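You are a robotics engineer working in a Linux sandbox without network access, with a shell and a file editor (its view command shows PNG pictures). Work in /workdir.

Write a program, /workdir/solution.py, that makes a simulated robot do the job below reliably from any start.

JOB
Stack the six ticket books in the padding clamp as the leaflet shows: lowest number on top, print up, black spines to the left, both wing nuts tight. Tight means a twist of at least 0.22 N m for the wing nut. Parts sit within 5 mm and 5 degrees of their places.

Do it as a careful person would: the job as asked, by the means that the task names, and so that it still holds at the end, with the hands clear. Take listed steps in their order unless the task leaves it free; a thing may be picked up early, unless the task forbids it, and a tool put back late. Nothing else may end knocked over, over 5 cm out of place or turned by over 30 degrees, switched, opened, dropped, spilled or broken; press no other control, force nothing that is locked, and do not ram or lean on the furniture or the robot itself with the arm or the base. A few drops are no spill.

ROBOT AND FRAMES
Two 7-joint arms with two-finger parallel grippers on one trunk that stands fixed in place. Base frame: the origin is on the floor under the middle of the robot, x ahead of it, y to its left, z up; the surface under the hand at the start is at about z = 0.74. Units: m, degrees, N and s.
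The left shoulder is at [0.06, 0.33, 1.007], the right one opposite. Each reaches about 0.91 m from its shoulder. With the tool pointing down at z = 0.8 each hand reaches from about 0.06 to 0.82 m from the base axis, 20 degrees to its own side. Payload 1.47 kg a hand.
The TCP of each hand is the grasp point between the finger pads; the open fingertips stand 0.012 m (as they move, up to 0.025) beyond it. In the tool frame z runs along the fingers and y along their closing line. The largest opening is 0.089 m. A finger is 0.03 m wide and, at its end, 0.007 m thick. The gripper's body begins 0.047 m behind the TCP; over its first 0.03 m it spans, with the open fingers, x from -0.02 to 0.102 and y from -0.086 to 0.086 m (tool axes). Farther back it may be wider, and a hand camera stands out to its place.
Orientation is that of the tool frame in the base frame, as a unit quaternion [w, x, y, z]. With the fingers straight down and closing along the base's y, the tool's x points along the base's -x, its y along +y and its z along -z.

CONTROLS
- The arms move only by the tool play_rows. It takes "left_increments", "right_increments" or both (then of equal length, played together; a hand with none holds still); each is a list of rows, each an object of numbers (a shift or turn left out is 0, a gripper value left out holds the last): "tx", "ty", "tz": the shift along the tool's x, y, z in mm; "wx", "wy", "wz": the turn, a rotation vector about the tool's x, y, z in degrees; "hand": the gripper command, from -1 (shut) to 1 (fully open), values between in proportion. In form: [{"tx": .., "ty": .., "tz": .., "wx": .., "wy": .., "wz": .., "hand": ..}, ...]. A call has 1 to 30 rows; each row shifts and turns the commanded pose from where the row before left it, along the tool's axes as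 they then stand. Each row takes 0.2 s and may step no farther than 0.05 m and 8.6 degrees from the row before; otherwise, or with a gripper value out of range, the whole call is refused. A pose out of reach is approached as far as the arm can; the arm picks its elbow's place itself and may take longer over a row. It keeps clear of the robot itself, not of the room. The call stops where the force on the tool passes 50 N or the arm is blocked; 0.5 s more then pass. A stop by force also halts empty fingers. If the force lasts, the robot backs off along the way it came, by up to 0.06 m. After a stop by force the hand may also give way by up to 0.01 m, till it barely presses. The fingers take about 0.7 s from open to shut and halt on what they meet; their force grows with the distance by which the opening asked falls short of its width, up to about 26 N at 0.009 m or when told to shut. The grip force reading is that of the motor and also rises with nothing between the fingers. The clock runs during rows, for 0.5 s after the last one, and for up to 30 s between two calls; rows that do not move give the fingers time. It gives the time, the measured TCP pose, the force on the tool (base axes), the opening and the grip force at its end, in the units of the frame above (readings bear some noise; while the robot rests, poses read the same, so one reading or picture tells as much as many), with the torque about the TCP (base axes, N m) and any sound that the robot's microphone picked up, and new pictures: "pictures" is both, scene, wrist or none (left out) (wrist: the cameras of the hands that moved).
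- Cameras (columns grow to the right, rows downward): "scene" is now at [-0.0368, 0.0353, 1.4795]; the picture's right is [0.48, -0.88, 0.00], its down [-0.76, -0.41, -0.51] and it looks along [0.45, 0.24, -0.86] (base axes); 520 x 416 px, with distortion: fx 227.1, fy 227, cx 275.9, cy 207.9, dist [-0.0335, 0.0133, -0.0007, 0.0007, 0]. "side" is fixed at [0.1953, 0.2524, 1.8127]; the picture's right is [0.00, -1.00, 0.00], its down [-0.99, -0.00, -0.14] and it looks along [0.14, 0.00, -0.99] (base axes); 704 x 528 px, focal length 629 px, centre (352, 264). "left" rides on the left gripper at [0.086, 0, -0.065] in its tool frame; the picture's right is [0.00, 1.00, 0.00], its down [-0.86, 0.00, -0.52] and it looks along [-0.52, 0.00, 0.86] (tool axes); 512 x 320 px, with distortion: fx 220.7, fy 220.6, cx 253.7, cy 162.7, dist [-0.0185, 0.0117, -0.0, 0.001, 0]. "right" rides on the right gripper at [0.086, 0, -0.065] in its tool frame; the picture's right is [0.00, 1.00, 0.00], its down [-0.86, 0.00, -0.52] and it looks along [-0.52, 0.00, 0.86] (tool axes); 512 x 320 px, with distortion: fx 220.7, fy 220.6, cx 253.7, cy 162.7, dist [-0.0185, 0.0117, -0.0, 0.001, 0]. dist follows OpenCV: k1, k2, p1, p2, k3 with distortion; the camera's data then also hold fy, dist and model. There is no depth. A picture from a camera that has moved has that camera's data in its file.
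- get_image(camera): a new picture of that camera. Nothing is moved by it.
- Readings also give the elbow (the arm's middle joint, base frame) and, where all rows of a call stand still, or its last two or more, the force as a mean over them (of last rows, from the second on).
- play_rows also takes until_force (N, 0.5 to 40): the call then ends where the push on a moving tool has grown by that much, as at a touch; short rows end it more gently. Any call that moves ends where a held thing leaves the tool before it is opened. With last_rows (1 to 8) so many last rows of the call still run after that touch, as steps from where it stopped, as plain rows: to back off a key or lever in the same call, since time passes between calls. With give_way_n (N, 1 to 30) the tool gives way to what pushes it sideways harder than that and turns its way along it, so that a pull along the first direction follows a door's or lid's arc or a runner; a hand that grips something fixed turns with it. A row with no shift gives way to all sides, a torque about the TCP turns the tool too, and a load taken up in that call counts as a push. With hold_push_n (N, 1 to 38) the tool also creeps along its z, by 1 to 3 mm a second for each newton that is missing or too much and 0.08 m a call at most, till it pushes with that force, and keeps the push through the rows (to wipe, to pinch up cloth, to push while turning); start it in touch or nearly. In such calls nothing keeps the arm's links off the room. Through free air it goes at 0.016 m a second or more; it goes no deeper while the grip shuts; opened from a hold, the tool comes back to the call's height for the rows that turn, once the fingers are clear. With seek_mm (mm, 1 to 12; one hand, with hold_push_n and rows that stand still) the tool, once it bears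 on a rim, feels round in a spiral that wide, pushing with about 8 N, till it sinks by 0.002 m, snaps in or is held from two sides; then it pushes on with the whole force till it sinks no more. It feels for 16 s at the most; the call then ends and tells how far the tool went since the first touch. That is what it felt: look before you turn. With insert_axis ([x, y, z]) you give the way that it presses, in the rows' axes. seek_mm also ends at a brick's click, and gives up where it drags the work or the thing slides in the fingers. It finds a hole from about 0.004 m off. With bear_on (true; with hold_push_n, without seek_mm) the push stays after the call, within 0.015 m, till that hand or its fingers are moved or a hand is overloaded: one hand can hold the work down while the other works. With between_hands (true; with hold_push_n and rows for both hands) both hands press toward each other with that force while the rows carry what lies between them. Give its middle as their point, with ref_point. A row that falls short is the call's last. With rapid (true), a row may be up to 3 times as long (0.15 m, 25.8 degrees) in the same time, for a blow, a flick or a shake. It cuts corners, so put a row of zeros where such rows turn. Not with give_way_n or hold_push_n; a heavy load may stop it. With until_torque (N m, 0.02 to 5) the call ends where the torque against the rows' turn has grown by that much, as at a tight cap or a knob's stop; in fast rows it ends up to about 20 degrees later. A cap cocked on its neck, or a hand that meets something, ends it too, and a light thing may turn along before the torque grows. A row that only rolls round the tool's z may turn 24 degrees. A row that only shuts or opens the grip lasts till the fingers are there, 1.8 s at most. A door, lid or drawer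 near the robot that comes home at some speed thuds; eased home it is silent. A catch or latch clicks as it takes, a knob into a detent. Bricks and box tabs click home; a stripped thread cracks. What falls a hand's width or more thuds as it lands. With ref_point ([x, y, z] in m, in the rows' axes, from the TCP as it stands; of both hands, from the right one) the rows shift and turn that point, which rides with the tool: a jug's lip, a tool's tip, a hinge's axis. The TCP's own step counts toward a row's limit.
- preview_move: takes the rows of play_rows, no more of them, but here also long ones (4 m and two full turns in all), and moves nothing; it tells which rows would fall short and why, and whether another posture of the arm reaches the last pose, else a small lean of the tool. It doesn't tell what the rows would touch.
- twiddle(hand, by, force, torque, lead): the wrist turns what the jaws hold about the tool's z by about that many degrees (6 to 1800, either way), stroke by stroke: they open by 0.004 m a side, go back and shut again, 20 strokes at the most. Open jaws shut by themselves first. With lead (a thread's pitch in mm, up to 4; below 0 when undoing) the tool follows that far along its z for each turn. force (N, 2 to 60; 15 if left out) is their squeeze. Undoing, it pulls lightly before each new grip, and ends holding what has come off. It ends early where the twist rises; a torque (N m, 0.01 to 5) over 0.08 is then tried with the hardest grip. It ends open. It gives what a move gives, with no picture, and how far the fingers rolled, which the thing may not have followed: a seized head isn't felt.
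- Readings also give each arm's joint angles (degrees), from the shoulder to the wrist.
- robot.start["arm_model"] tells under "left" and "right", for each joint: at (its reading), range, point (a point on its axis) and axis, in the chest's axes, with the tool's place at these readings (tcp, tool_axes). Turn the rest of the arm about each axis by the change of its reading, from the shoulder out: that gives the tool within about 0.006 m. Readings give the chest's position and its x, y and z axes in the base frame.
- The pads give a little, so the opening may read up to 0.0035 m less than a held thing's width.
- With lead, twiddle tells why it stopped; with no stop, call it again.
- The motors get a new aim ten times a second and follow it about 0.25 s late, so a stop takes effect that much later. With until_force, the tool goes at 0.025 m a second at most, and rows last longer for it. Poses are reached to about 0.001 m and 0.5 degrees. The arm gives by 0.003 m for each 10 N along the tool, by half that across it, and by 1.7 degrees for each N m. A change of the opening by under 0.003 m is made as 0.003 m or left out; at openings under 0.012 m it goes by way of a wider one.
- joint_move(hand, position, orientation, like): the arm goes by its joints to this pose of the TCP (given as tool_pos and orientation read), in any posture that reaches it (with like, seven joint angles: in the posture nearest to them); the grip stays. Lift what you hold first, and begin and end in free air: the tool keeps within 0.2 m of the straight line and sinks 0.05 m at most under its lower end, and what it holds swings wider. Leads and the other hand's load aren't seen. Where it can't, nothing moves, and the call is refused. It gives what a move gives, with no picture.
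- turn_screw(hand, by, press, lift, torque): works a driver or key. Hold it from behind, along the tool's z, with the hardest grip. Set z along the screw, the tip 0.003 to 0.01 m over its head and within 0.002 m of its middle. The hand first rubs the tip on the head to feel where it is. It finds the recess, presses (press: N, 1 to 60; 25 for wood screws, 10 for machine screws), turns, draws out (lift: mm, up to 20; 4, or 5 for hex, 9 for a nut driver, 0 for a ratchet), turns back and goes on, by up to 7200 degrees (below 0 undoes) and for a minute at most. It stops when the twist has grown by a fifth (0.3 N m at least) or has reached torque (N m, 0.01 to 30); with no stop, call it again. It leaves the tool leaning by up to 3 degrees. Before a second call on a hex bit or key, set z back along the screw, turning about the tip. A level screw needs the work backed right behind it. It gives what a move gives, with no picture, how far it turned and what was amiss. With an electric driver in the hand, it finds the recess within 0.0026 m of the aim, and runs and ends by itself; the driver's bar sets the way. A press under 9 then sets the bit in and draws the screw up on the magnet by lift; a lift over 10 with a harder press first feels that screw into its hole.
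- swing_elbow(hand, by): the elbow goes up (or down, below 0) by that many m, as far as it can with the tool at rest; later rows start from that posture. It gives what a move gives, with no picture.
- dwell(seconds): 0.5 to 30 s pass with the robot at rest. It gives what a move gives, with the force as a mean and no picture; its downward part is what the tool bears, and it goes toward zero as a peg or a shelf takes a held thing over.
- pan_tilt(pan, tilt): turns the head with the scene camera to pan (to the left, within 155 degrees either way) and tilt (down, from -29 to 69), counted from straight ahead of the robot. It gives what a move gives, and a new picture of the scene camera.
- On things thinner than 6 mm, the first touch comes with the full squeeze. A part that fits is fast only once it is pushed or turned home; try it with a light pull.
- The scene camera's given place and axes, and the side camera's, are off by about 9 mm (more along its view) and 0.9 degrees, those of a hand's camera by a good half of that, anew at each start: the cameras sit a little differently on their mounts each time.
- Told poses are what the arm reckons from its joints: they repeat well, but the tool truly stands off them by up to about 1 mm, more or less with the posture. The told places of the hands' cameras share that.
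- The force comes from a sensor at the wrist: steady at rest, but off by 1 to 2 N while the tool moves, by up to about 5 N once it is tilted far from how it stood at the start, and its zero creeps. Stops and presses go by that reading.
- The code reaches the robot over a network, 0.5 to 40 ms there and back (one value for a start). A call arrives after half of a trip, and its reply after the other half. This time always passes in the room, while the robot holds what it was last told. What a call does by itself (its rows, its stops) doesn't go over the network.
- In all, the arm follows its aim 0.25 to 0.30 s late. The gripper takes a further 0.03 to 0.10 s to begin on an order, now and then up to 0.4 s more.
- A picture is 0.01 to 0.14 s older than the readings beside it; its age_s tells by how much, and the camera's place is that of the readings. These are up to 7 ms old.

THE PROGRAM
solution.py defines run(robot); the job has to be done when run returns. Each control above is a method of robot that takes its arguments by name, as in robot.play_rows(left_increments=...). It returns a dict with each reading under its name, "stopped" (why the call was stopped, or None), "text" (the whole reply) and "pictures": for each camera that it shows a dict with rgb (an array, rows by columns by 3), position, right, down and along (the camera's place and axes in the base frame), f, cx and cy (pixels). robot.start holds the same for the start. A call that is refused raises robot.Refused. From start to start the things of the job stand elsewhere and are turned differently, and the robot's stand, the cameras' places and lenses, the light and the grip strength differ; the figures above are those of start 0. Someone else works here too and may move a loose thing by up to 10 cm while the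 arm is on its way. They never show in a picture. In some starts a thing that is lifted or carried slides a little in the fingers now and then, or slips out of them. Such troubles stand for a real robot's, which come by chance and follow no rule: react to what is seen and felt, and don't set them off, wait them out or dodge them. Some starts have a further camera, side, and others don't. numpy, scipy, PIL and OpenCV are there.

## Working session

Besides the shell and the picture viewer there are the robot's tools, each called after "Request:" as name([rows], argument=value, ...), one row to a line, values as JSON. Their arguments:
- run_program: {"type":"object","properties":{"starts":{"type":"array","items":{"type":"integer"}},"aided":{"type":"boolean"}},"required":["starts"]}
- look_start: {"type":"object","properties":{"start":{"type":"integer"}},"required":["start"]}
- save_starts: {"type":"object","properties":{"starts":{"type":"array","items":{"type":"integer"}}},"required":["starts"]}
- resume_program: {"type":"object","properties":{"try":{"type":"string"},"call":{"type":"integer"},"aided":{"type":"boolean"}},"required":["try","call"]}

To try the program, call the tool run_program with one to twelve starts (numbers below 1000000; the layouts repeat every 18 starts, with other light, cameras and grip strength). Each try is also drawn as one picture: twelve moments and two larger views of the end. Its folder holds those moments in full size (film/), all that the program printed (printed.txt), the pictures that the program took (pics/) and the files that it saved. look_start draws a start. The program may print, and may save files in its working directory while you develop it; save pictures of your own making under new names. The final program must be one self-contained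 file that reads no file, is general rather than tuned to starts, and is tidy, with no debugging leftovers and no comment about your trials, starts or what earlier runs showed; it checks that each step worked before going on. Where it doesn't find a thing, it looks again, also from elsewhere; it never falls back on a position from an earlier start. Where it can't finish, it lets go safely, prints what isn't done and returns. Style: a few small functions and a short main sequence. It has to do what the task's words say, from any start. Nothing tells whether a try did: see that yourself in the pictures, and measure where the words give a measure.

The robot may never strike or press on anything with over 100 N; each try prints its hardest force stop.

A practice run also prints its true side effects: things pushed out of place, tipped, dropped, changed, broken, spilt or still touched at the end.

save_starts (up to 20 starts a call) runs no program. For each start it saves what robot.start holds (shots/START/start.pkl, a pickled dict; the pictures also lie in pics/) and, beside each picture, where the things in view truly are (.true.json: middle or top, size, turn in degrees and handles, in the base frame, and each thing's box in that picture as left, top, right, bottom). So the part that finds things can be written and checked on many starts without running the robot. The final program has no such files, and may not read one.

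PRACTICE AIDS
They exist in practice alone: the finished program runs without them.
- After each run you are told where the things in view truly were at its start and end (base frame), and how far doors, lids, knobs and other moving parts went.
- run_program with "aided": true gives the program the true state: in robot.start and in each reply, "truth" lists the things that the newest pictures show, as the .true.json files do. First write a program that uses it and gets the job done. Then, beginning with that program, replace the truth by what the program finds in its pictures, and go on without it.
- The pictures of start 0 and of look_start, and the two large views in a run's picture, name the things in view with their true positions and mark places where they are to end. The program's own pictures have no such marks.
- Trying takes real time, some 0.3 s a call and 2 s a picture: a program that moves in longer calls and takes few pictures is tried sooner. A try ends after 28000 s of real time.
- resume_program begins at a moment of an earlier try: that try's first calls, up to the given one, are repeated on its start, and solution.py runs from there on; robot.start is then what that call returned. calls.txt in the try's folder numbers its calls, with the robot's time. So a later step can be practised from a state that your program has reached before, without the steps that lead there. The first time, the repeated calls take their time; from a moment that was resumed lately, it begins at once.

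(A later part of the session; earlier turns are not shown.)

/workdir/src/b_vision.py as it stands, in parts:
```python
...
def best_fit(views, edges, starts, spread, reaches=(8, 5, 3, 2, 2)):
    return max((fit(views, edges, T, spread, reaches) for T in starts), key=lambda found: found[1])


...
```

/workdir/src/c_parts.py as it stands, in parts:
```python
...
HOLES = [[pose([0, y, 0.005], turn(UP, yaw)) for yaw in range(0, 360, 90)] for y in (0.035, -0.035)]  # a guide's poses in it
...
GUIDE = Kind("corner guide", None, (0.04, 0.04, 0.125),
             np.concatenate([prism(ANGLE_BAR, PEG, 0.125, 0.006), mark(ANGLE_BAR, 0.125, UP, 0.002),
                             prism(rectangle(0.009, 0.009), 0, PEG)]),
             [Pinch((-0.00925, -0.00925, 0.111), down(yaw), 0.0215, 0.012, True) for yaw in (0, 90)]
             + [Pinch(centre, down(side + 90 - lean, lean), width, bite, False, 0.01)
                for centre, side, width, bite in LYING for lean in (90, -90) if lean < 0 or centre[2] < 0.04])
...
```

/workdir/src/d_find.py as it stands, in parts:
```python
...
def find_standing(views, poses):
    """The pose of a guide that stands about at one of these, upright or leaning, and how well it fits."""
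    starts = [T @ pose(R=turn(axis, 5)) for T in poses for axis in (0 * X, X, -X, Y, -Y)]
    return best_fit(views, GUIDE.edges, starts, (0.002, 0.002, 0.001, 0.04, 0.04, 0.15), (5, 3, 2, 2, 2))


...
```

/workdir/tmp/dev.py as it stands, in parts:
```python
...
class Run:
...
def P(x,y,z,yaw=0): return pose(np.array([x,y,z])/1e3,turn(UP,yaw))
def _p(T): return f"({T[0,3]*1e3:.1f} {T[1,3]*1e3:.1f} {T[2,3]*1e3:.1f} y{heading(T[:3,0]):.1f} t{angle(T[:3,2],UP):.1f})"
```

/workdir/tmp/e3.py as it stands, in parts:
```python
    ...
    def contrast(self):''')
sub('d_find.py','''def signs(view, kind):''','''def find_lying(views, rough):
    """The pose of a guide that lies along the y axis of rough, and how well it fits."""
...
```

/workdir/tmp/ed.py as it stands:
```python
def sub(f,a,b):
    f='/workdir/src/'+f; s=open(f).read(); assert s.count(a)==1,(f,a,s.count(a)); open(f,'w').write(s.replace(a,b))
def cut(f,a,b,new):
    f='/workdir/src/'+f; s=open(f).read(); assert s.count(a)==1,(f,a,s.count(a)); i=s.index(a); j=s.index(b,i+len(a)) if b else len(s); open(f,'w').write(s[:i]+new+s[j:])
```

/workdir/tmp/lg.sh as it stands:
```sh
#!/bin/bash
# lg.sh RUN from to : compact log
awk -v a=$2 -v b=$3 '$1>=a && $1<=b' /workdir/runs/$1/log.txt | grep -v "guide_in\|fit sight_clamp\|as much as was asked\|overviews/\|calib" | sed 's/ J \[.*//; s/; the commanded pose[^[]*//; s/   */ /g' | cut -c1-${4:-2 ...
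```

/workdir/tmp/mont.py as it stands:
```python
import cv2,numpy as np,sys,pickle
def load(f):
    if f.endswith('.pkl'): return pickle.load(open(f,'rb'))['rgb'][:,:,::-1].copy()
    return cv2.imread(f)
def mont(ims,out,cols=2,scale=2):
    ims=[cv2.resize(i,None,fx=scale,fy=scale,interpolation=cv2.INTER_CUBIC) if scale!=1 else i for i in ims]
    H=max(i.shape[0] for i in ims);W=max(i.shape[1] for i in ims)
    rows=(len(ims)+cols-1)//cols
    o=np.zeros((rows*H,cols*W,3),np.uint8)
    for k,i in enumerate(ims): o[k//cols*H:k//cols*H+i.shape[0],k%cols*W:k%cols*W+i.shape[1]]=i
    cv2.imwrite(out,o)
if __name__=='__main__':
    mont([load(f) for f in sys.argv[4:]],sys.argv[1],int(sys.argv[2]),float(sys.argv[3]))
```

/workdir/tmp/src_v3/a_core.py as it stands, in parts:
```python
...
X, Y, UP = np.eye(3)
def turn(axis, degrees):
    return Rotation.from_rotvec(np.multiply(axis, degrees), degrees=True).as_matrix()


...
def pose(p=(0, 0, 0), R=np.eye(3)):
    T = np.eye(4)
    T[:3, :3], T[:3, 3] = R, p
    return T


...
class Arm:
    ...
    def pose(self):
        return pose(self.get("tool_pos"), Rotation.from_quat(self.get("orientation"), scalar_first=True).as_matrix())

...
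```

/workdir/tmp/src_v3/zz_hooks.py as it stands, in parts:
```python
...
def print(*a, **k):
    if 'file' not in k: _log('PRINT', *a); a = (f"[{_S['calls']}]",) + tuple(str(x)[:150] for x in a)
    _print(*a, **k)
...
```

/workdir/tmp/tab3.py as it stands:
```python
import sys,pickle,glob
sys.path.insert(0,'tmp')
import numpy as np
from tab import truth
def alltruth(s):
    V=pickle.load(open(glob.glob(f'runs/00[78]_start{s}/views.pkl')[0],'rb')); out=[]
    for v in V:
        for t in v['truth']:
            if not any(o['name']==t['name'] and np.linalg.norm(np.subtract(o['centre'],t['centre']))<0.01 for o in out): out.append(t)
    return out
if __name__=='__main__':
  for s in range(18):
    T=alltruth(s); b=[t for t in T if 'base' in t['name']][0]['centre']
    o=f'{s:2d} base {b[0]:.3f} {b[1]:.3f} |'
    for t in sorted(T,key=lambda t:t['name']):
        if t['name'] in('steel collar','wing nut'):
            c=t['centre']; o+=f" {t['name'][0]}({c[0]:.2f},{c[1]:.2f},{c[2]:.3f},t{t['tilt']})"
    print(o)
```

```bash
cd /workdir && tmp/lg.sh 032_start52 20 210 150 | grep -v "view " | head -90
```

```text
 23 48.2 swing right [-0.221, -0.312, 1.1019] -> [-0.119, -0.4951, 1.178] tool moved [ 0.2 -0.1 1. ] None
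 38 72.8 STEP corner guide 
 42 85.8 TRUTH padding(412 240 755 -90 0)
 46 92.9 TRUTH padding(718 206 873 -100 0)
 47 92.9 fit spot_guides (530.4 5.7 752.0 y0.0 t0.0) 0.82
 47 92.9 standing (530.5 41.4 756.2 y-90.8 t0.5) 0.66
 47 92.9 standing (530.6 -30.0 756.1 y-89.7 t0.2) 0.78
 47 92.9 items pressing(452.0 0.9 752.0 y0.2 t0.0) pressing(470.4 241.2 752.0 y0.1 t0.0) ticket(372.6 0.8 752.0 y0.2 t0.0) ticket(294.4 0.6 752.0 y0.2
 49 92.9 plan corner guide left cost 0.03 at (530.5 41.4 756.2 y-90.8 t0.5) tool (521.0 49.9 879.4 y-0.8 t179.5) w0.0215 -> (28.0 -72.5 9.0 y-90.0 t0.
 55 102.8 fit take (530.2 41.0 757.1 y-90.4 t0.3) 0.64
 55 102.8 fit fit_level (530.0 40.6 819.6 y0.9 t0.0) 0.62
 57 107.6 feel left -0.8 [520.9 49.7 879.5] F [-0.2, 0.1, 0.1]
 58 108.8 grip 0.0217 F [0.0, 0.1, 0.6]
 59 110.1 STOP left stopped in row 4 (left hand): the held thing left the tool[0.52, 0.0499, 1.0177] F [0.3, 0.4, -0.1] w 0.0
 61 113.7 TRUTH corner(477 89 765 -122 92)
 62 113.7 fit check (395.1 168.4 761.0 y-89.9 t0.0) 0.10
 64 115.2 fit check (395.2 168.4 761.0 y-89.9 t0.0) 0.10
 64 115.2 PRINT Trouble with the corner guide: it doesn't sit in its place.
 75 132.6 fit spot_guides (530.4 5.9 752.0 y0.1 t0.0) 0.76
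 75 132.6 standing (531.2 40.8 757.2 y-178.4 t4.6) 0.32
 75 132.6 standing (530.8 -30.4 756.3 y-89.8 t0.4) 0.77
 75 132.6 items pressing(451.3 0.9 752.0 y0.1 t0.0) pressing(470.2 241.2 752.0 y0.0 t0.0) ticket(293.9 0.7 752.0 y0.2 t0.0) ticket(372.2 1.0 752.0 y0.
 77 132.6 plan corner guide left cost 0.06 at (530.8 -30.4 756.3 y-89.8 t0.4) tool (520.9 -20.5 879.4 y0.2 t179.6) w0.0215 -> (28.0 72.5 9.0 y0.0 t0.0
 85 148.6 fit take (530.6 -29.0 756.9 y-89.3 t0.3) 0.69
 85 148.6 fit fit_level (530.1 -29.1 819.4 y-0.2 t0.0) 0.65
 87 153.7 feel left -0.5 [520.9 -20.3 879.6] F [0.0, -0.2, 0.4]
 88 154.9 grip 0.0217 F [0.0, -0.2, 0.5]
 90 159.6 TRUTH corner(388 306 1002 -1 0)
 91 159.6 in hand [ 1. 0.1 -0.1] [-0.1 0.6 0. ] 0.56
 93 166.2 feel left 2.1 [386.4 304.2 883.8] F [0.1, -0.3, 0.5]
 96 169.8 TRUTH corner(388 305 823 -1 0)
 97 169.8 fit check (394.7 313.3 761.0 y-0.3 t0.0) 0.68
 99 174.7 swing left [-0.202, 0.2871, 1.1419] -> [-0.1781, 0.409, 1.1671] tool moved [0.3 0.2 0. ] None
 108 188.7 fit spot_guides (530.3 5.8 752.0 y0.1 t0.0) 0.76
 108 188.7 standing (531.3 41.1 757.1 y-171.8 t4.7) 0.32
 108 188.7 standing (530.0 -28.8 757.6 y-89.9 t4.7) 0.31
 119 209.1 lying (537.4 72.1 777.6 y-118.0 t92.3) roll 17 0.76
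 119 209.1 items pressing(451.6 0.7 752.0 y-0.0 t0.0) pressing(470.3 240.9 752.0 y0.2 t0.0) ticket(294.3 0.3 752.0 y0.1 t0.0) ticket(372.4 0.7 752.0 y
 120 209.1 plan corner guide left cost 2.01 at (537.4 72.1 777.6 y-118.0 t92.3) tool (540.1 70.1 797.8 y-20.8 t176.7) w0.0103 -> ASIDE
 123 214.9 fit take (537.6 72.3 776.8 y-117.1 t91.9) 0.69
 123 214.9 fit fit_level (479.3 94.5 774.7 y-0.1 t0.0) 0.51
 125 219.7 feel left -0.4 [540.8 70.6 796.5] F [0.2, -0.2, 0.2]
 126 220.7 grip 0.0099 F [0.2, -0.3, 0.1]
 129 228.4 TRUTH corner(450 -78 1077 76 1)
 132 232.7 TRUTH corner(450 -77 1077 76 1)
 133 232.7 standing (444.1 -69.4 1015.0 y78.7 t0.9) 0.69
 135 232.7 plan corner guide right cost 0.06 at (444.1 -69.4 1015.0 y78.7 t0.9) tool (451.3 -78.3 1138.3 y78.7 t179.1) w0.0215 -> (161.9 -270.4 5.0 y-
 138 238.0 fit take (444.0 -69.5 1014.9 y76.6 t1.1) 0.69
 138 238.0 fit fit_level (444.6 -67.1 1077.3 y-0.5 t0.0) 0.66
 140 242.8 feel left -0.1 [ 450.9 -78. 1137.9] F [0.1, -0.2, 0.0]
 141 244.0 grip 0.0217 F [0.2, -0.2, 0.3]
 146 254.8 TRUTH corner(522 -35 1003 0 1)
 147 254.8 in hand [-2.9 -0.3 -0.1] [-0.1 -1.3 0. ] 0.59
 149 258.8 feel left 13.9 [521.9 -38.5 891.7] F [0.1, -0.4, 0.1]
 150 262.7 STOP right stopped in row 3 (right hand): it sank and bears again, or is held from two sides[0.5221, -0.0386, 0.8805] F [0.1, -0.3, 0.0] w 
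 150 262.7 seek [0.5221, -0.0386, 0.8805] ["right joints allow a turn about the tool's z of: [140.0, -240.0]", 'the right tool went since the first to
 154 272.2 swing left [-0.194, 0.236, 1.13] -> [-0.1821, 0.3951, 1.1671] tool moved [ 0.4 0.8 -0.5] None
 155 273.6 TRUTH corner(523 -37 819 0 0)
 163 286.5 fit spot_guides (530.4 5.9 752.0 y0.4 t0.0) 0.84
 163 286.5 standing (530.0 40.9 757.5 y1.4 t0.6) 0.31
 163 286.5 standing (530.8 -29.4 756.4 y0.6 t0.2) 0.68
 163 286.5 items pressing(451.7 1.0 752.0 y0.0 t0.0) pressing(470.4 241.3 752.0 y0.2 t0.0) ticket(294.3 0.9 752.0 y0.1 t0.0) ticket(372.4 0.9 752.0 y0
 165 286.5 plan corner guide left cost 0.06 at (530.8 -29.4 756.4 y0.6 t0.2) tool (521.2 -38.6 879.5 y0.6 t179.8) w0.0215 -> (28.0 -72.5 9.0 y-90.0 t0
 171 295.3 fit take (530.4 -29.0 757.4 y0.6 t0.1) 0.66
 171 295.3 fit fit_level (530.3 -28.9 819.9 y-0.7 t0.0) 0.67
 173 300.1 feel left 0.1 [520.4 -38.1 880.7] F [-0.1, -0.2, 0.7]
 174 301.1 grip 0.0217 F [0.0, 0.1, 0.9]
 175 302.7 STOP left stopped in row 5 (left hand): the held thing left the tool[0.521, -0.0382, 1.0573] F [-0.2, -0.2, 0.3] w 0.0
 177 306.6 TRUTH corner(527 -32 820 0 7)
 178 306.6 fit check (394.8 168.2 761.0 y-89.9 t0.0) 0.08
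 180 308.1 fit check (395.4 168.2 761.0 y-89.8 t0.0) 0.10
 180 308.1 PRINT Trouble with the corner guide: it doesn't sit in its place.
 183 312.1 swing left [-0.187, 0.2089, 1.121] -> [-0.186, 0.384, 1.166] tool moved [0.1 0.1 0.3] None
 192 326.8 fit spot_guides (530.5 5.8 752.0 y0.3 t0.0) 0.82
 192 326.8 standing (530.1 41.0 757.5 y1.5 t0.7) 0.31
 192 326.8 standing (531.2 -30.2 756.9 y-1.5 t4.9) 0.43
 205 349.1 lying (625.4 146.0 760.8 y-7.1 t92.1) roll 140 0.31
```

```bash
cd /workdir && tmp/lg.sh 032_start52 205 335 130 | grep -v "view \|items\|swing" | head -60; grep -n "view" runs/032_start52/log.txt | awk '$2>=183 && $2<=250' | cut -c1-80; for x in "49 300 316" "44 130 144" "53 100 115"; do set -- $x; echo == $1; tmp/lg.sh 032_start$1 $2 $3 230 | grep -v "view \|swing" | tail -9; done
```

```text
 205 349.1 lying (625.4 146.0 760.8 y-7.1 t92.1) roll 140 0.31
 217 372.9 lying (510.7 586.8 748.7 y-175.7 t90.7) roll -98 0.51
 226 390.4 lying (565.6 467.2 770.1 y-176.0 t90.1) roll 5 0.41
 236 409.8 fit spot_guides (530.0 5.7 752.0 y-0.0 t0.0) 0.92
 236 409.8 standing (529.9 39.8 757.2 y88.3 t5.5) 0.33
 236 409.8 standing (530.4 -29.4 756.9 y0.9 t4.6) 0.47
 239 414.5 plan corner guide right cost 0.14 at (530.4 -29.4 756.9 y0.9 t4.6) tool (530.9 -37.2 880.5 y90.9 t175.4) w0.0215 -> (28
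 246 427.1 fit take (529.7 -30.4 756.4 y1.0 t6.0) 0.59
 246 427.1 fit fit_level (534.8 -26.5 818.5 y-0.9 t0.0) 0.50
 248 432.2 feel left -0.6 [530. -31.7 879.7] F [0.1, -0.1, 0.2]
 249 433.1 grip 0.0217 F [0.0, 0.0, 0.4]
 251 438.2 TRUTH corner(390 176 1003 -90 1)
 252 438.2 in hand [ 0.8 -0.2 -0. ] [-0.1 -0.5 0. ] 0.54
 254 444.7 feel left 2.2 [384.9 177.4 883.7] F [-0.2, 0.0, 0.4]
 257 448.4 TRUTH corner(387 175 823 -90 0) corner(387 305 823 -1 0)
 258 448.4 fit check (395.1 166.7 761.0 y-89.9 t0.0) 0.78
 258 448.4 STEP pressing board 
 263 455.6 plan pressing board left cost 0.08 at (451.9 1.1 752.0 y0.2 t0.0) tool (451.9 10.1 775.5 y-89.8 t180.0) w0.052 -> (0.0 
 270 471.0 fit take (450.9 -0.3 751.4 y-0.0 t0.6) 0.77
 270 471.0 fit fit_level (450.9 -0.3 757.4 y0.0 t0.0) 0.97
 272 475.9 feel left -0.2 [450.9 8.5 774.7] F [0.1, 0.1, 0.1]
 273 477.4 grip 0.0521 F [-0.6, 0.3, 1.2]
 276 484.9 TRUTH pressing(358 240 961 90 4)
 277 484.9 in hand [-0.3 -0.5 6. ] [ 0.1 -4.5 -0.3] 0.89
 279 492.9 feel left 1.9 [358. 229.9 802.5] F [0.2, -0.1, 0.0]
 282 498.4 feel left -0.5 [295.6 229.8 797.3] F [-0.1, 0.1, 0.1]
 284 501.8 TRUTH pressing(365 240 780 92 0)
 285 501.8 fit check (365.2 240.8 774.0 y-178.3 t0.0) 0.85
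 285 501.8 STEP ticket book 0501
 292 515.1 read 0501 (293.9 480.7 753.0 y0.1 t0.5)
 294 515.1 plan ticket book left cost 0.14 at (294.0 480.8 753.0 y0.1 t0.0) tool (294.0 471.8 776.5 y90.1 t180.0) w0.052 -> (0.0 0
 301 525.9 fit take (293.6 481.3 752.3 y0.1 t0.7) 0.87
 301 525.9 fit fit_level (293.5 481.5 760.3 y-0.0 t0.0) 0.86
 303 530.8 feel left -0.4 [294.1 472.7 775.4] F [0.1, -0.3, -0.2]
 304 532.3 grip 0.0521 F [0.3, 0.2, 0.3]
 305 533.5 STOP left stopped in row 4 (left hand): the held thing left the tool[0.2931, 0.473, 0.9339] F [-0.1, 0.2, -0.4] w 0.011
 305 533.5 PRINT Trouble with the ticket book: the left arm was stopped: stopped in row 4 (left hand): the held thing left the too
 307 537.9 feel left 16.9 [293.7 472.3 792.3] F [-0.2, -0.1, 0.4]
 308 554.9 seek [0.2935, 0.4718, 0.7922] ["left joints allow a turn about the tool's z of: [280.0, -90.0]", 'the left tool went si
 313 564.5 TRUTH orange(280 480 760 -90 0)
 318 572.6 read 0501 (279.7 481.0 753.1 y-0.4 t0.7)
 320 572.6 plan ticket book left cost 0.14 at (279.8 481.0 753.1 y-0.4 t0.0) tool (279.8 490.0 776.6 y-90.4 t180.0) w0.052 -> (0.0
 326 582.2 fit take (279.9 480.7 752.8 y-0.4 t0.4) 0.92
 326 582.2 fit fit_level (280.0 480.6 760.8 y0.0 t0.0) 0.96
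 328 587.3 feel left -0.2 [280.6 490.2 776.1] F [0.1, 0.4, 0.2]
 329 588.8 grip 0.0521 F [0.1, 0.5, 0.3]
 331 592.6 TRUTH orange(358 241 965 -90 2)
 332 592.6 in hand [20.5 0.9 -2.8] [-0.1 -0.5 0.2] 0.82
 332 592.6 PRINT Trouble with the ticket book: it has slid in the fingers.
 334 599.5 feel left 7.6 [281.7 510.1 780.7] F [0.0, 0.1, -0.7]
135: 185  313.5    view 42 overviews/find left yaw 0 lean 28 [ 284.9  239.9 1136
137: 188  319.7    view 43 views_around/spot_guides left yaw 0 lean 28 [ 471.7  
138: 192  326.8    view 44 views_around/spot_guides left yaw -150 lean 14 [ 541.
142: 196  333.5    view 45 views_around/spot_fallen left yaw -30 lean 20 [567.3 
143: 200  339.7    view 46 views_around/spot_fallen left yaw 90 lean 0 [594.5  9
144: 205  349.1    view 47 views_around/spot_fallen left yaw -150 lean 0 [587.1 
146: 210  360.8    view 48 views_around/spot_fallen left yaw 90 lean 20 [516.5 4
147: 214  368.3    view 49 views_around/spot_fallen left yaw -90 lean 0 [516.4 4
148: 217  372.9    view 50 views_around/spot_fallen left yaw 0 lean 0 [526.8 511
150: 219  377.6    view 51 views_around/spot_fallen left yaw -30 lean 20 [521.8 
151: 223  385.1    view 52 views_around/spot_fallen left yaw 150 lean 0 [535.  5
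152: 226  390.4    view 53 views_around/spot_fallen left yaw 60 lean 20 [531.  4
154: 229  396.8    view 54 overviews/find left yaw -0 lean 28 [ 297.8  460.  107
156: 232  403.4    view 55 views_around/spot_guides left yaw -0 lean 28 [ 518.  
157: 236  409.8    view 56 views_around/spot_guides left yaw -120 lean 14 [ 582.
164: 243  422.7    view 57 install right yaw 0 lean 0 [ 405.2  241.  1020.5] J [
166: 246  427.1    view 58 take/install right yaw 91 lean 4 [535.4 -35.3 939.8] 
== 49
 301 500.4 TRUTH pressing(417 290 888 -90 0)
 302 500.4 fit check (416.5 290.9 882.0 y-0.3 t0.0) 0.84
 302 500.4 STEP top bar 
 305 505.1 items top(580.8 290.1 752.0 y-0.1 t0.0)
 307 505.1 plan top bar left cost 0.06 at (580.8 290.1 752.0 y-0.1 t0.0) tool (580.8 320.1 778.0 y89.9 t180.0) w0.028 -> (0.0 0.0 142.0 y180.0 t0.0)
 314 518.9 fit take (580.4 291.0 752.0 y-0.1 t0.4) 0.92
 314 518.9 fit fit_level (580.4 291.1 758.0 y-0.0 t0.0) 0.91
 316 523.2 feel left 8.6 [580.5 320.8 786.6] F [0.1, 0.2, 1.5]
 316 523.2 PRINT Trouble with the top bar: something is in the fingers' way.
== 44
 133 248.5 read 0501 (293.6 480.1 753.3 y-0.2 t0.4)
 133 248.5 items pressing(468.9 240.1 752.0 y-0.2 t0.0) ticket(292.5 0.5 752.0 y-0.1 t0.0) ticket(370.5 0.4 752.0 y-0.1 t0.0) ticket(371.2 480.7 752.0 y-0.2 t0.0) ticket(293.3 481.1 752.0 y-0.1 t0.0) ticket(450.3 480.3 752.0 y-0.1
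 135 248.5 plan ticket book left cost 0.15 at (293.6 480.1 753.3 y-0.2 t0.0) tool (293.6 471.1 776.8 y89.8 t180.0) w0.052 -> (0.0 0.0 34.0 y0.0 t0.0)
 142 259.0 fit take (293.0 480.4 752.7 y-0.0 t0.4) 0.81
 142 259.0 fit fit_level (292.8 480.4 760.7 y-0.1 t0.0) 0.87
 144 263.0 feel left 12.4 [293.6 471.2 788.6] F [0.1, -0.5, 2.2]
 144 263.0 PRINT Trouble with the ticket book: something is in the fingers' way.
== 53
 103 190.0 items pressing(501.4 -151.1 752.0 y0.1 t0.0) pressing(520.5 89.3 752.0 y0.0 t0.0) ticket(344.3 -151.2 752.0 y-0.2 t0.0) ticket(423.4 -133.7 752.0 y171.6 t0.0) ticket(393.2 311.8 752.0 y-11.2 t0.0) ticket(501.1 329.8 752
 107 197.0 plan pressing board right cost 0.11 at (501.4 -151.1 752.0 y0.1 t0.0) tool (501.4 -160.1 775.5 y90.1 t180.0) w0.052 -> (0.0 0.0 22.0 y0.0 t0.0)
 112 205.9 TRUTH padding(462 90 755 -90 0)
 113 205.9 fit take (500.7 -149.3 751.9 y0.1 t0.3) 0.79
 113 205.9 fit fit_level (500.6 -149.3 757.9 y-0.0 t0.0) 0.97
 115 210.2 feel left 9.0 [ 501.9 -158. 784.4] F [-0.4, 0.0, 2.1]
 115 210.2 PRINT Trouble with the pressing board: something is in the fingers' way.
```

```bash
cd /workdir && for x in "49 316 325" "44 144 156" "53 115 125"; do set -- $x; echo == $1; tmp/lg.sh 032_start$1 $2 $3 200 | grep "TRUTH\|plan"; done
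cat > tmp/t57.py <<'E'
from dev import *
from dev import _p
r=Run('032_start52')
def fs(views,poses,leans,spread):
    starts = [T @ pose(R=turn(axis, 1)) for T in poses for axis in leans]
    return best_fit(views, GUIDE.edges, starts, spread, (5, 3, 2, 2, 2))
ring=lambda a,n,o=0:[a*turn(UP,o+k*360/n)[:,0] for k in range(n)]
for ns in ((43,44),(55,56)):
    views=[r[n] for n in ns]; holder=P(530.4,5.8,752,.2)
    for leans,spread in (([0*X]+ring(5,4),(0.002, 0.002, 0.001, 0.04, 0.04, 0.15)),([0*X]+ring(6,8),(0.002, 0.002, 0.001, 0.04, 0.04, 0.15)),([0*X]+ring(4,6)+ring(7,12),(0.002, 0.002, 0.001, 0.04, 0.04, 0.15))):
        t=time.time(); print(ns,[(_p(T),round(s,2)) for T,s in (fs(views,holder@h,leans,spread) for h in HOLES)],f'{time.time()-t:.1f}')
E
python tmp/t57.py
```

```text
== 49
 320 531.1 TRUTH top(572 377 758 -90 0)
 323 531.1 plan top bar left cost 0.06 at (572.0 377.3 752.0 y0.2 t0.0) tool (571.9 407.3 778.0 y90.2 t180.0) w0.028 -> (0.0 0.0 142.0 y180.0 t0.0)
== 44
 150 272.8 TRUTH orange(302 510 760 -90 0)
== 53
 120 219.8 TRUTH pressing(512 -220 758 -90 0)
 123 219.8 plan pressing board left cost 0.82 at (520.8 89.1 752.0 y-0.0 t0.0) tool (520.8 98.1 775.5 y-90.0 t180.0) w0.052 -> (0.0 0.0 22.0 y180.0 t0.0)
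(43, 44) [('(530.1 41.0 757.5 y1.6 t0.7)', np.float64(0.31)), ('(531.2 -30.1 756.9 y-1.8 t4.9)', np.float64(0.43))] 0.2
(43, 44) [('(530.1 41.0 757.5 y1.6 t0.7)', np.float64(0.31)), ('(530.5 -30.4 756.1 y-0.5 t6.8)', np.float64(0.74))] 0.5
(43, 44) [('(530.1 41.0 757.5 y1.6 t0.7)', np.float64(0.31)), ('(530.5 -30.4 756.0 y-0.6 t6.7)', np.float64(0.74))] 1.1
(55, 56) [('(529.9 39.8 757.2 y88.3 t5.5)', np.float64(0.33)), ('(531.0 -29.2 757.2 y90.4 t4.2)', np.float64(0.46))] 0.3
(55, 56) [('(530.0 39.6 757.3 y88.3 t6.7)', np.float64(0.33)), ('(529.5 -32.6 756.0 y0.8 t7.7)', np.float64(0.78))] 0.5
(55, 56) [('(529.8 39.8 757.2 y88.3 t5.5)', np.float64(0.34)), ('(530.7 -30.1 756.8 y0.1 t7.5)', np.float64(0.7))] 1.1
```

```bash
cd /workdir/tmp && cat > e1.py <<'E'
from ed import *
sub('d_find.py','''    starts = [T @ pose(R=turn(axis, 5)) for T in poses for axis in (0 * X, X, -X, Y, -Y)]
''','''    axes = [0 * X] + [turn(UP, yaw) @ X for yaw in range(0, 360, 45)]
    starts = [T @ pose(R=turn(axis, 6)) for T in poses for axis in axes]
''')
E
python e1.py; cd ..; cat tmp/t31.py; python tmp/t31.py 032 | cut -c1-220; tmp/lg.sh 032_start49 560 730 170 | grep -v "view \|swing\|roll" | tail -50
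```

```text
import re,glob,sys,numpy as np
for d in sorted(glob.glob(f'/workdir/runs/{sys.argv[1]}_start*')):
    on=False;o=''
    for l in open(d+'/log.txt'):
        if 'STEP tighten' in l: on=True
        if not on: continue
        if 'fit tighten' in l: n=[float(x) for x in re.findall(r'-?\d+\.\d*',l.split('tighten')[1])]; o+=f"\n   y{n[1]:.0f} z{n[2]:.1f} a{n[3]:.0f}:"; k=0
        if 'STOP' in l:
            v=[float(x) for x in re.findall(r'-?\d+\.\d*',l[l.index('['):])]; row=re.search(r'row (\d+)',l)[1]
            o+=f" {l.split()[3][0]} row{row} off({v[0]*1e3-n[0]:.1f},{v[1]*1e3-n[1]:.1f},{v[2]*1e3-n[2]:.1f}) F({v[3]},{v[4]},{v[5]}) w{v[6]*1e3:.1f}"
        if 'roll 2 ' in l: k+=1; last=l.split('True' if 'True' in l else 'False')[1].strip()
        if ' wind ' in l: o+=f" +{k} {last if k else ''} {l.split()[4]}"
    print(d.split('/')[-1],'\n'.join(x for x in o.split('\n') if 'row' in x))
032_start36    y348 z912.5 a84: l row7 off(1.6,0.1,37.7) F(5.3,0.1,0.0) w14.0 +1 [-0.15, -0.07, 0.68] [7.4, -1.6, 0.3] 0.0144 True
   y348 z912.4 a-10: l row3 off(2.2,-0.8,39.2) F(7.6,-1.3,0.4) w16.0 +0  True
   y132 z913.4 a37: l row4 off(-0.4,0.3,37.2) F(0.3,1.0,0.5) w5.2 +20 [-0.06, 0.13, 0.1] [0.0, 3.4, 1.0] 0.0084 False
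   y348 z912.1 a-9: l row3 off(3.7,-1.3,38.5) F(7.5,-1.7,0.5) w14.4 +1 [-0.14, -0.18, 0.62] [8.6, -6.8, 0.9] 0.0152 True
   y132 z913.1 a124: l row3 off(-2.0,3.1,37.3) F(-4.1,6.6,1.8) w14.8 +1 [0.13, 0.28, 0.63] [-7.4, 11.2, 3.8] 0.0152 True
032_start37    y248 z911.7 a67: l row5 off(0.3,-0.5,37.7) F(-0.6,-1.1,0.4) w12.3 +0  True
   y32 z911.7 a39: l row10 off(0.1,-0.4,37.6) F(-0.4,-0.4,-0.2) w10.9 +1 [0.13, -0.06, 0.41] [-0.7, -0.4, 0.0] 0.0112 True
032_start38    y32 z913.3 a36: l row5 off(0.0,-0.2,37.6) F(0.6,0.1,-0.2) w11.2 +20 [-0.12, 0.11, 0.07] [-3.7, -2.4, -0.1] 0.0128 False
   y248 z912.7 a64: l row10 off(0.7,0.4,37.6) F(0.3,0.2,-0.1) w11.6 +20 [-0.16, -0.02, 0.09] [4.6, -4.8, 0.5] 0.0128 False
   y33 z913.6 a107: l row3 off(-0.2,1.9,36.8) F(0.2,1.7,-0.2) w12.4 +2 [-0.06, 0.08, 0.57] [-1.8, -1.7, 1.9] 0.0132 True
   y249 z912.6 a46: l row4 off(0.7,-0.5,38.1) F(1.3,0.1,0.6) w9.6 +3 [-0.08, 0.0, 0.36] [1.3, -1.5, 3.3] 0.012 True
032_start39    y82 z912.4 a45: l row4 off(-0.2,0.7,37.8) F(0.4,0.8,0.1) w12.0 +20 [-0.09, -0.02, -0.01] [-0.1, 0.6, 0.6] 0.012 False
   y298 z912.1 a75: l row8 off(0.3,0.3,37.2) F(0.0,0.7,0.5) w12.0 +20 [-0.06, -0.02, -0.01] [-0.1, 0.4, 0.6] 0.0125 False
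   y81 z913.0 a163: l row4 off(-0.3,-0.1,37.8) F(0.0,1.0,0.4) w6.7 +14 [-0.06, 0.08, 0.36] [-3.6, 1.6, 1.7] 0.0109 True
   y298 z911.3 a74: l row4 off(0.9,1.1,37.9) F(1.2,2.7,0.6) w15.2 +1 [0.05, -0.08, 0.66] [2.4, 3.2, 0.5] 0.0157 True
032_start44    y348 z916.9 a82: l row7 off(0.3,-0.4,36.3) F(1.2,-0.5,0.0) w7.3 l row2 off(0.4,-0.2,36.3) F(1.0,-0.3,-0.1) w11.9 +8 [-0.01, 0.13, 0.47] [0.6, -0.6, -0.1] 0.0132 True
   y132 z916.5 a47: l row4 off(-0.5,0.0,37.0) F(0.8,0.1,-0.1) w11.6 +9 [0.01, 0.14, 0.45] [0.5, -0.5, 0.3] 0.0135 True
032_start45    y298 z912.3 a74: l row4 off(-0.1,0.2,38.0) F(-0.2,0.4,1.1) w11.5 +3 [-0.01, -0.02, 0.52] [-1.4, 1.9, 3.7] 0.0137 True
   y298 z912.1 a43: l row3 off(1.1,1.4,37.7) F(3.7,3.1,0.6) w15.1 +1 [0.06, -0.18, 0.65] [6.1, 5.6, 0.6] 0.0155 True
   y82 z911.9 a45: l row10 off(0.7,1.1,37.5) F(2.0,1.0,1.2) w12.8 +0  True
032_start46 
032_start47    y133 z918.8 a52: l row7 off(-0.2,-0.7,34.8) F(-1.2,-0.8,-0.6) w13.6 +0  True
   y133 z915.1 a111: l row3 off(-1.5,3.6,38.7) F(-8.1,7.0,5.3) w15.6 +1 [0.64, 0.26, 0.55] [-10.6, 12.7, 9.3] 0.016 True
   y348 z913.3 a83: l row7 off(0.1,0.5,37.3) F(-0.5,-0.8,-0.5) w15.6 +1 [0.2, -0.03, 0.75] [-2.2, 0.9, 0.0] 0.0156 True
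032_start48    y398 z913.2 a93: l row10 off(-0.2,0.2,37.0) F(-1.6,0.3,-0.1) w13.7 +0  True
   y398 z912.4 a96: l row3 off(-0.6,3.5,38.1) F(-1.5,9.1,-0.3) w15.5 +1 [0.3, -0.22, 0.58] [3.9, 15.3, -0.3] 0.0155 True
   y181 z911.8 a54: l row4 off(0.2,0.0,37.4) F(-1.3,0.4,-0.3) w12.4 l row2 off(0.2,0.0,37.3) F(-0.6,0.7,-0.4) w13.7 +2 [-0.1, -0.11, 0.77] [-0.7, -0.3, -0.2] 0.0137 True
032_start49    y183 z913.9 a56: l row8 off(0.4,0.2,37.5) F(0.5,0.3,0.8) w8.4 +13 [-0.01, -0.07, 0.36] [4.5, 1.5, 0.9] 0.0111 True
   y399 z913.7 a90: l row4 off(-0.5,0.1,37.0) F(-0.1,0.5,0.5) w11.5 +20 [0.0, 0.03, 0.0] [0.1, 0.0, 0.7] 0.0124 False
   y183 z914.1 a95: l row3 off(0.4,1.3,37.6) F(0.5,1.1,1.2) w8.8 l row2 off(0.0,-2.2,38.3) F(2.0,-0.4,1.1) w13.2 +8 [-0.07, -0.17, 0.36] [-1.0, -1.9, 3.8] 0.0132 True
   y400 z913.6 a43: l row4 off(-0.1,-0.1,37.7) F(-0.1,0.0,1.1) w11.5 +20 [-0.12, 0.1, 0.1] [-2.0, -3.6, 1.6] 0.0084 False
   y183 z914.8 a78: l row3 off(0.7,1.6,37.5) F(1.7,1.3,0.8) w10.1 l row2 off(-0.8,-2.0,37.2) F(0.6,-1.1,1.2) w12.8 +5 [0.0, -0.02, 0.39] [0.8, -0.3, -0.8] 0.0132 True
   y399 z913.6 a159: l row3 off(-0.5,-0.9,36.6) F(-1.0,-1.4,0.9) w15.5 +1 [-0.04, 0.04, 0.64] [-1.5, -1.9, 0.9] 0.0155 True
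032_start52    y349 z914.7 a83: l row6 off(0.4,-0.1,37.4) F(0.2,0.3,-0.4) w11.8 +6 [-0.12, 0.04, 0.37] [-1.2, -3.6, 0.3] 0.0118 True
   y133 z915.7 a47: l row4 off(0.1,-0.3,37.3) F(-0.1,-0.2,-0.3) w5.7 +10 [-0.01, 0.06, 0.54] [0.9, -0.2, -0.6] 0.0133 True
032_start53    y198 z912.8 a60: l row10 off(0.3,-0.3,38.0) F(-0.1,-0.3,-0.4) w12.5 +0  True
   y-19 z912.7 a36: l row7 off(-0.2,0.3,37.1) F(0.4,-0.8,-0.5) w11.9 +20 [0.1, 0.09, 0.04] [0.4, -0.7, -0.5] 0.0133 False
   y197 z912.4 a60: l row3 off(2.2,3.5,37.5) F(4.5,5.5,-0.7) w15.7 +1 [0.33, 0.03, 0.6] [7.4, 12.3, -0.4] 0.0159 True
   y-19 z912.2 a85: l row3 off(0.8,3.4,37.9) F(-1.6,5.5,2.0) w15.7 +0  True
 586 1005.8 wind 6 False yaw -105
 588 1010.1 TRUTH pink(416 290 841 -90 1) yellow(415 291 857 -90 1) white(415 290 873 -90 1) pressing(416 290 887 -89 1) top(416 290 900 90 1) steel(416 398 908 93 1) ste
 589 1010.1 fit tighten (416.2 183.1 915.4 y56.0 t0.1) 0.68
 599 1028.0 wind 2 False yaw -139
 601 1033.1 TRUTH corner(437 225 824 -90 0) pink(416 289 841 -90 0) yellow(415 291 857 -90 0) white(415 289 873 -90 1) top(416 290 899 90 1) steel(416 183 911 55 1) wing(
 602 1033.1 fit tighten (417.7 399.3 914.1 y90.8 t0.2) 0.71
 608 1045.0 wind 1 False yaw -105
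 610 1049.2 TRUTH green(416 289 825 -90 1) pink(416 289 841 -90 1) steel(416 398 907 93 1) wing(417 398 922 -90 0)
 611 1049.2 fit tighten (416.2 183.1 913.9 y55.5 t0.1) 0.68
 615 1056.8 STOP left stopped in row 8 (left hand): the torque grew by the amount asked[0.4166, 0.1833, 0.9514] F [0.5, 0.3, 0.8] w 0.0084
 629 1070.9 wind 1 True yaw -97
 631 1074.9 TRUTH corner(438 225 824 -90 1) corner(437 355 823 -1 0) orange(415 289 794 -88 0) yellow(415 290 857 -90 1) steel(416 398 907 92 1) steel(416 183 910 55 1) w
 632 1074.9 fit tighten (417.7 399.3 913.7 y90.3 t0.2) 0.75
 637 1082.5 STOP left stopped in row 4 (left hand): the torque grew by the amount asked[0.4172, 0.3994, 0.9507] F [-0.1, 0.5, 0.5] w 0.0115
 658 1102.4 wind 1 False yaw 17
 659 1104.5 TRUTH blue(415 289 809 -91 0) pressing(416 289 887 -89 1) wing(417 398 922 -152 0)
 660 1104.5 fit tighten (416.2 183.2 914.1 y95.0 t0.0) 0.73
 665 1112.2 STOP left stopped in row 3 (left hand): the torque grew by the amount asked[0.4166, 0.1845, 0.9517] F [0.5, 1.1, 1.2] w 0.0088
 671 1118.3 STOP left stopped in row 2 (left hand): the held thing left the tool[0.4162, 0.181, 0.9524] F [2.0, -0.4, 1.1] w 0.0132
 674 1122.1 wind 1 True yaw 61
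 676 1125.3 TRUTH corner(438 224 824 -90 2) blue(415 289 809 -92 0) steel(415 183 910 55 1) wing(416 182 925 78 0) padding(416 290 839 -90 0)
 677 1125.3 fit tighten (417.8 399.5 913.6 y42.8 t0.1) 0.56
 681 1131.4 STOP left stopped in row 4 (left hand): the torque grew by the amount asked[0.4177, 0.3994, 0.9513] F [-0.1, 0.0, 1.1] w 0.0115
 702 1152.7 wind 1 False yaw -30
 703 1154.8 TRUTH green(416 288 825 -90 1) pink(416 288 841 -90 1) wing(417 398 922 159 0)
 704 1154.8 fit tighten (416.4 183.3 914.8 y77.8 t0.1) 0.71
 709 1162.1 STOP left stopped in row 3 (left hand): the torque grew by the amount asked[0.4171, 0.1849, 0.9523] F [1.7, 1.3, 0.8] w 0.0101
 713 1166.3 STOP left stopped in row 2 (left hand): the held thing left the tool[0.4156, 0.1813, 0.952] F [0.6, -1.1, 1.2] w 0.0128
 715 1168.7 wind 1 True yaw 49
 716 1171.0 TRUTH corner(438 223 824 -90 2) wing(416 182 925 66 0)
 717 1171.0 fit tighten (417.8 399.3 913.6 y158.6 t0.1) 0.68
 723 1180.6 STOP left stopped in row 3 (left hand): the torque grew by the amount asked[0.4173, 0.3984, 0.9502] F [-1.0, -1.4, 0.9] w 0.0155
 725 1182.7 wind 1 True yaw 130
 725 1182.7 PRINT The books are stacked in the clamp and both wing nuts are tight.
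```

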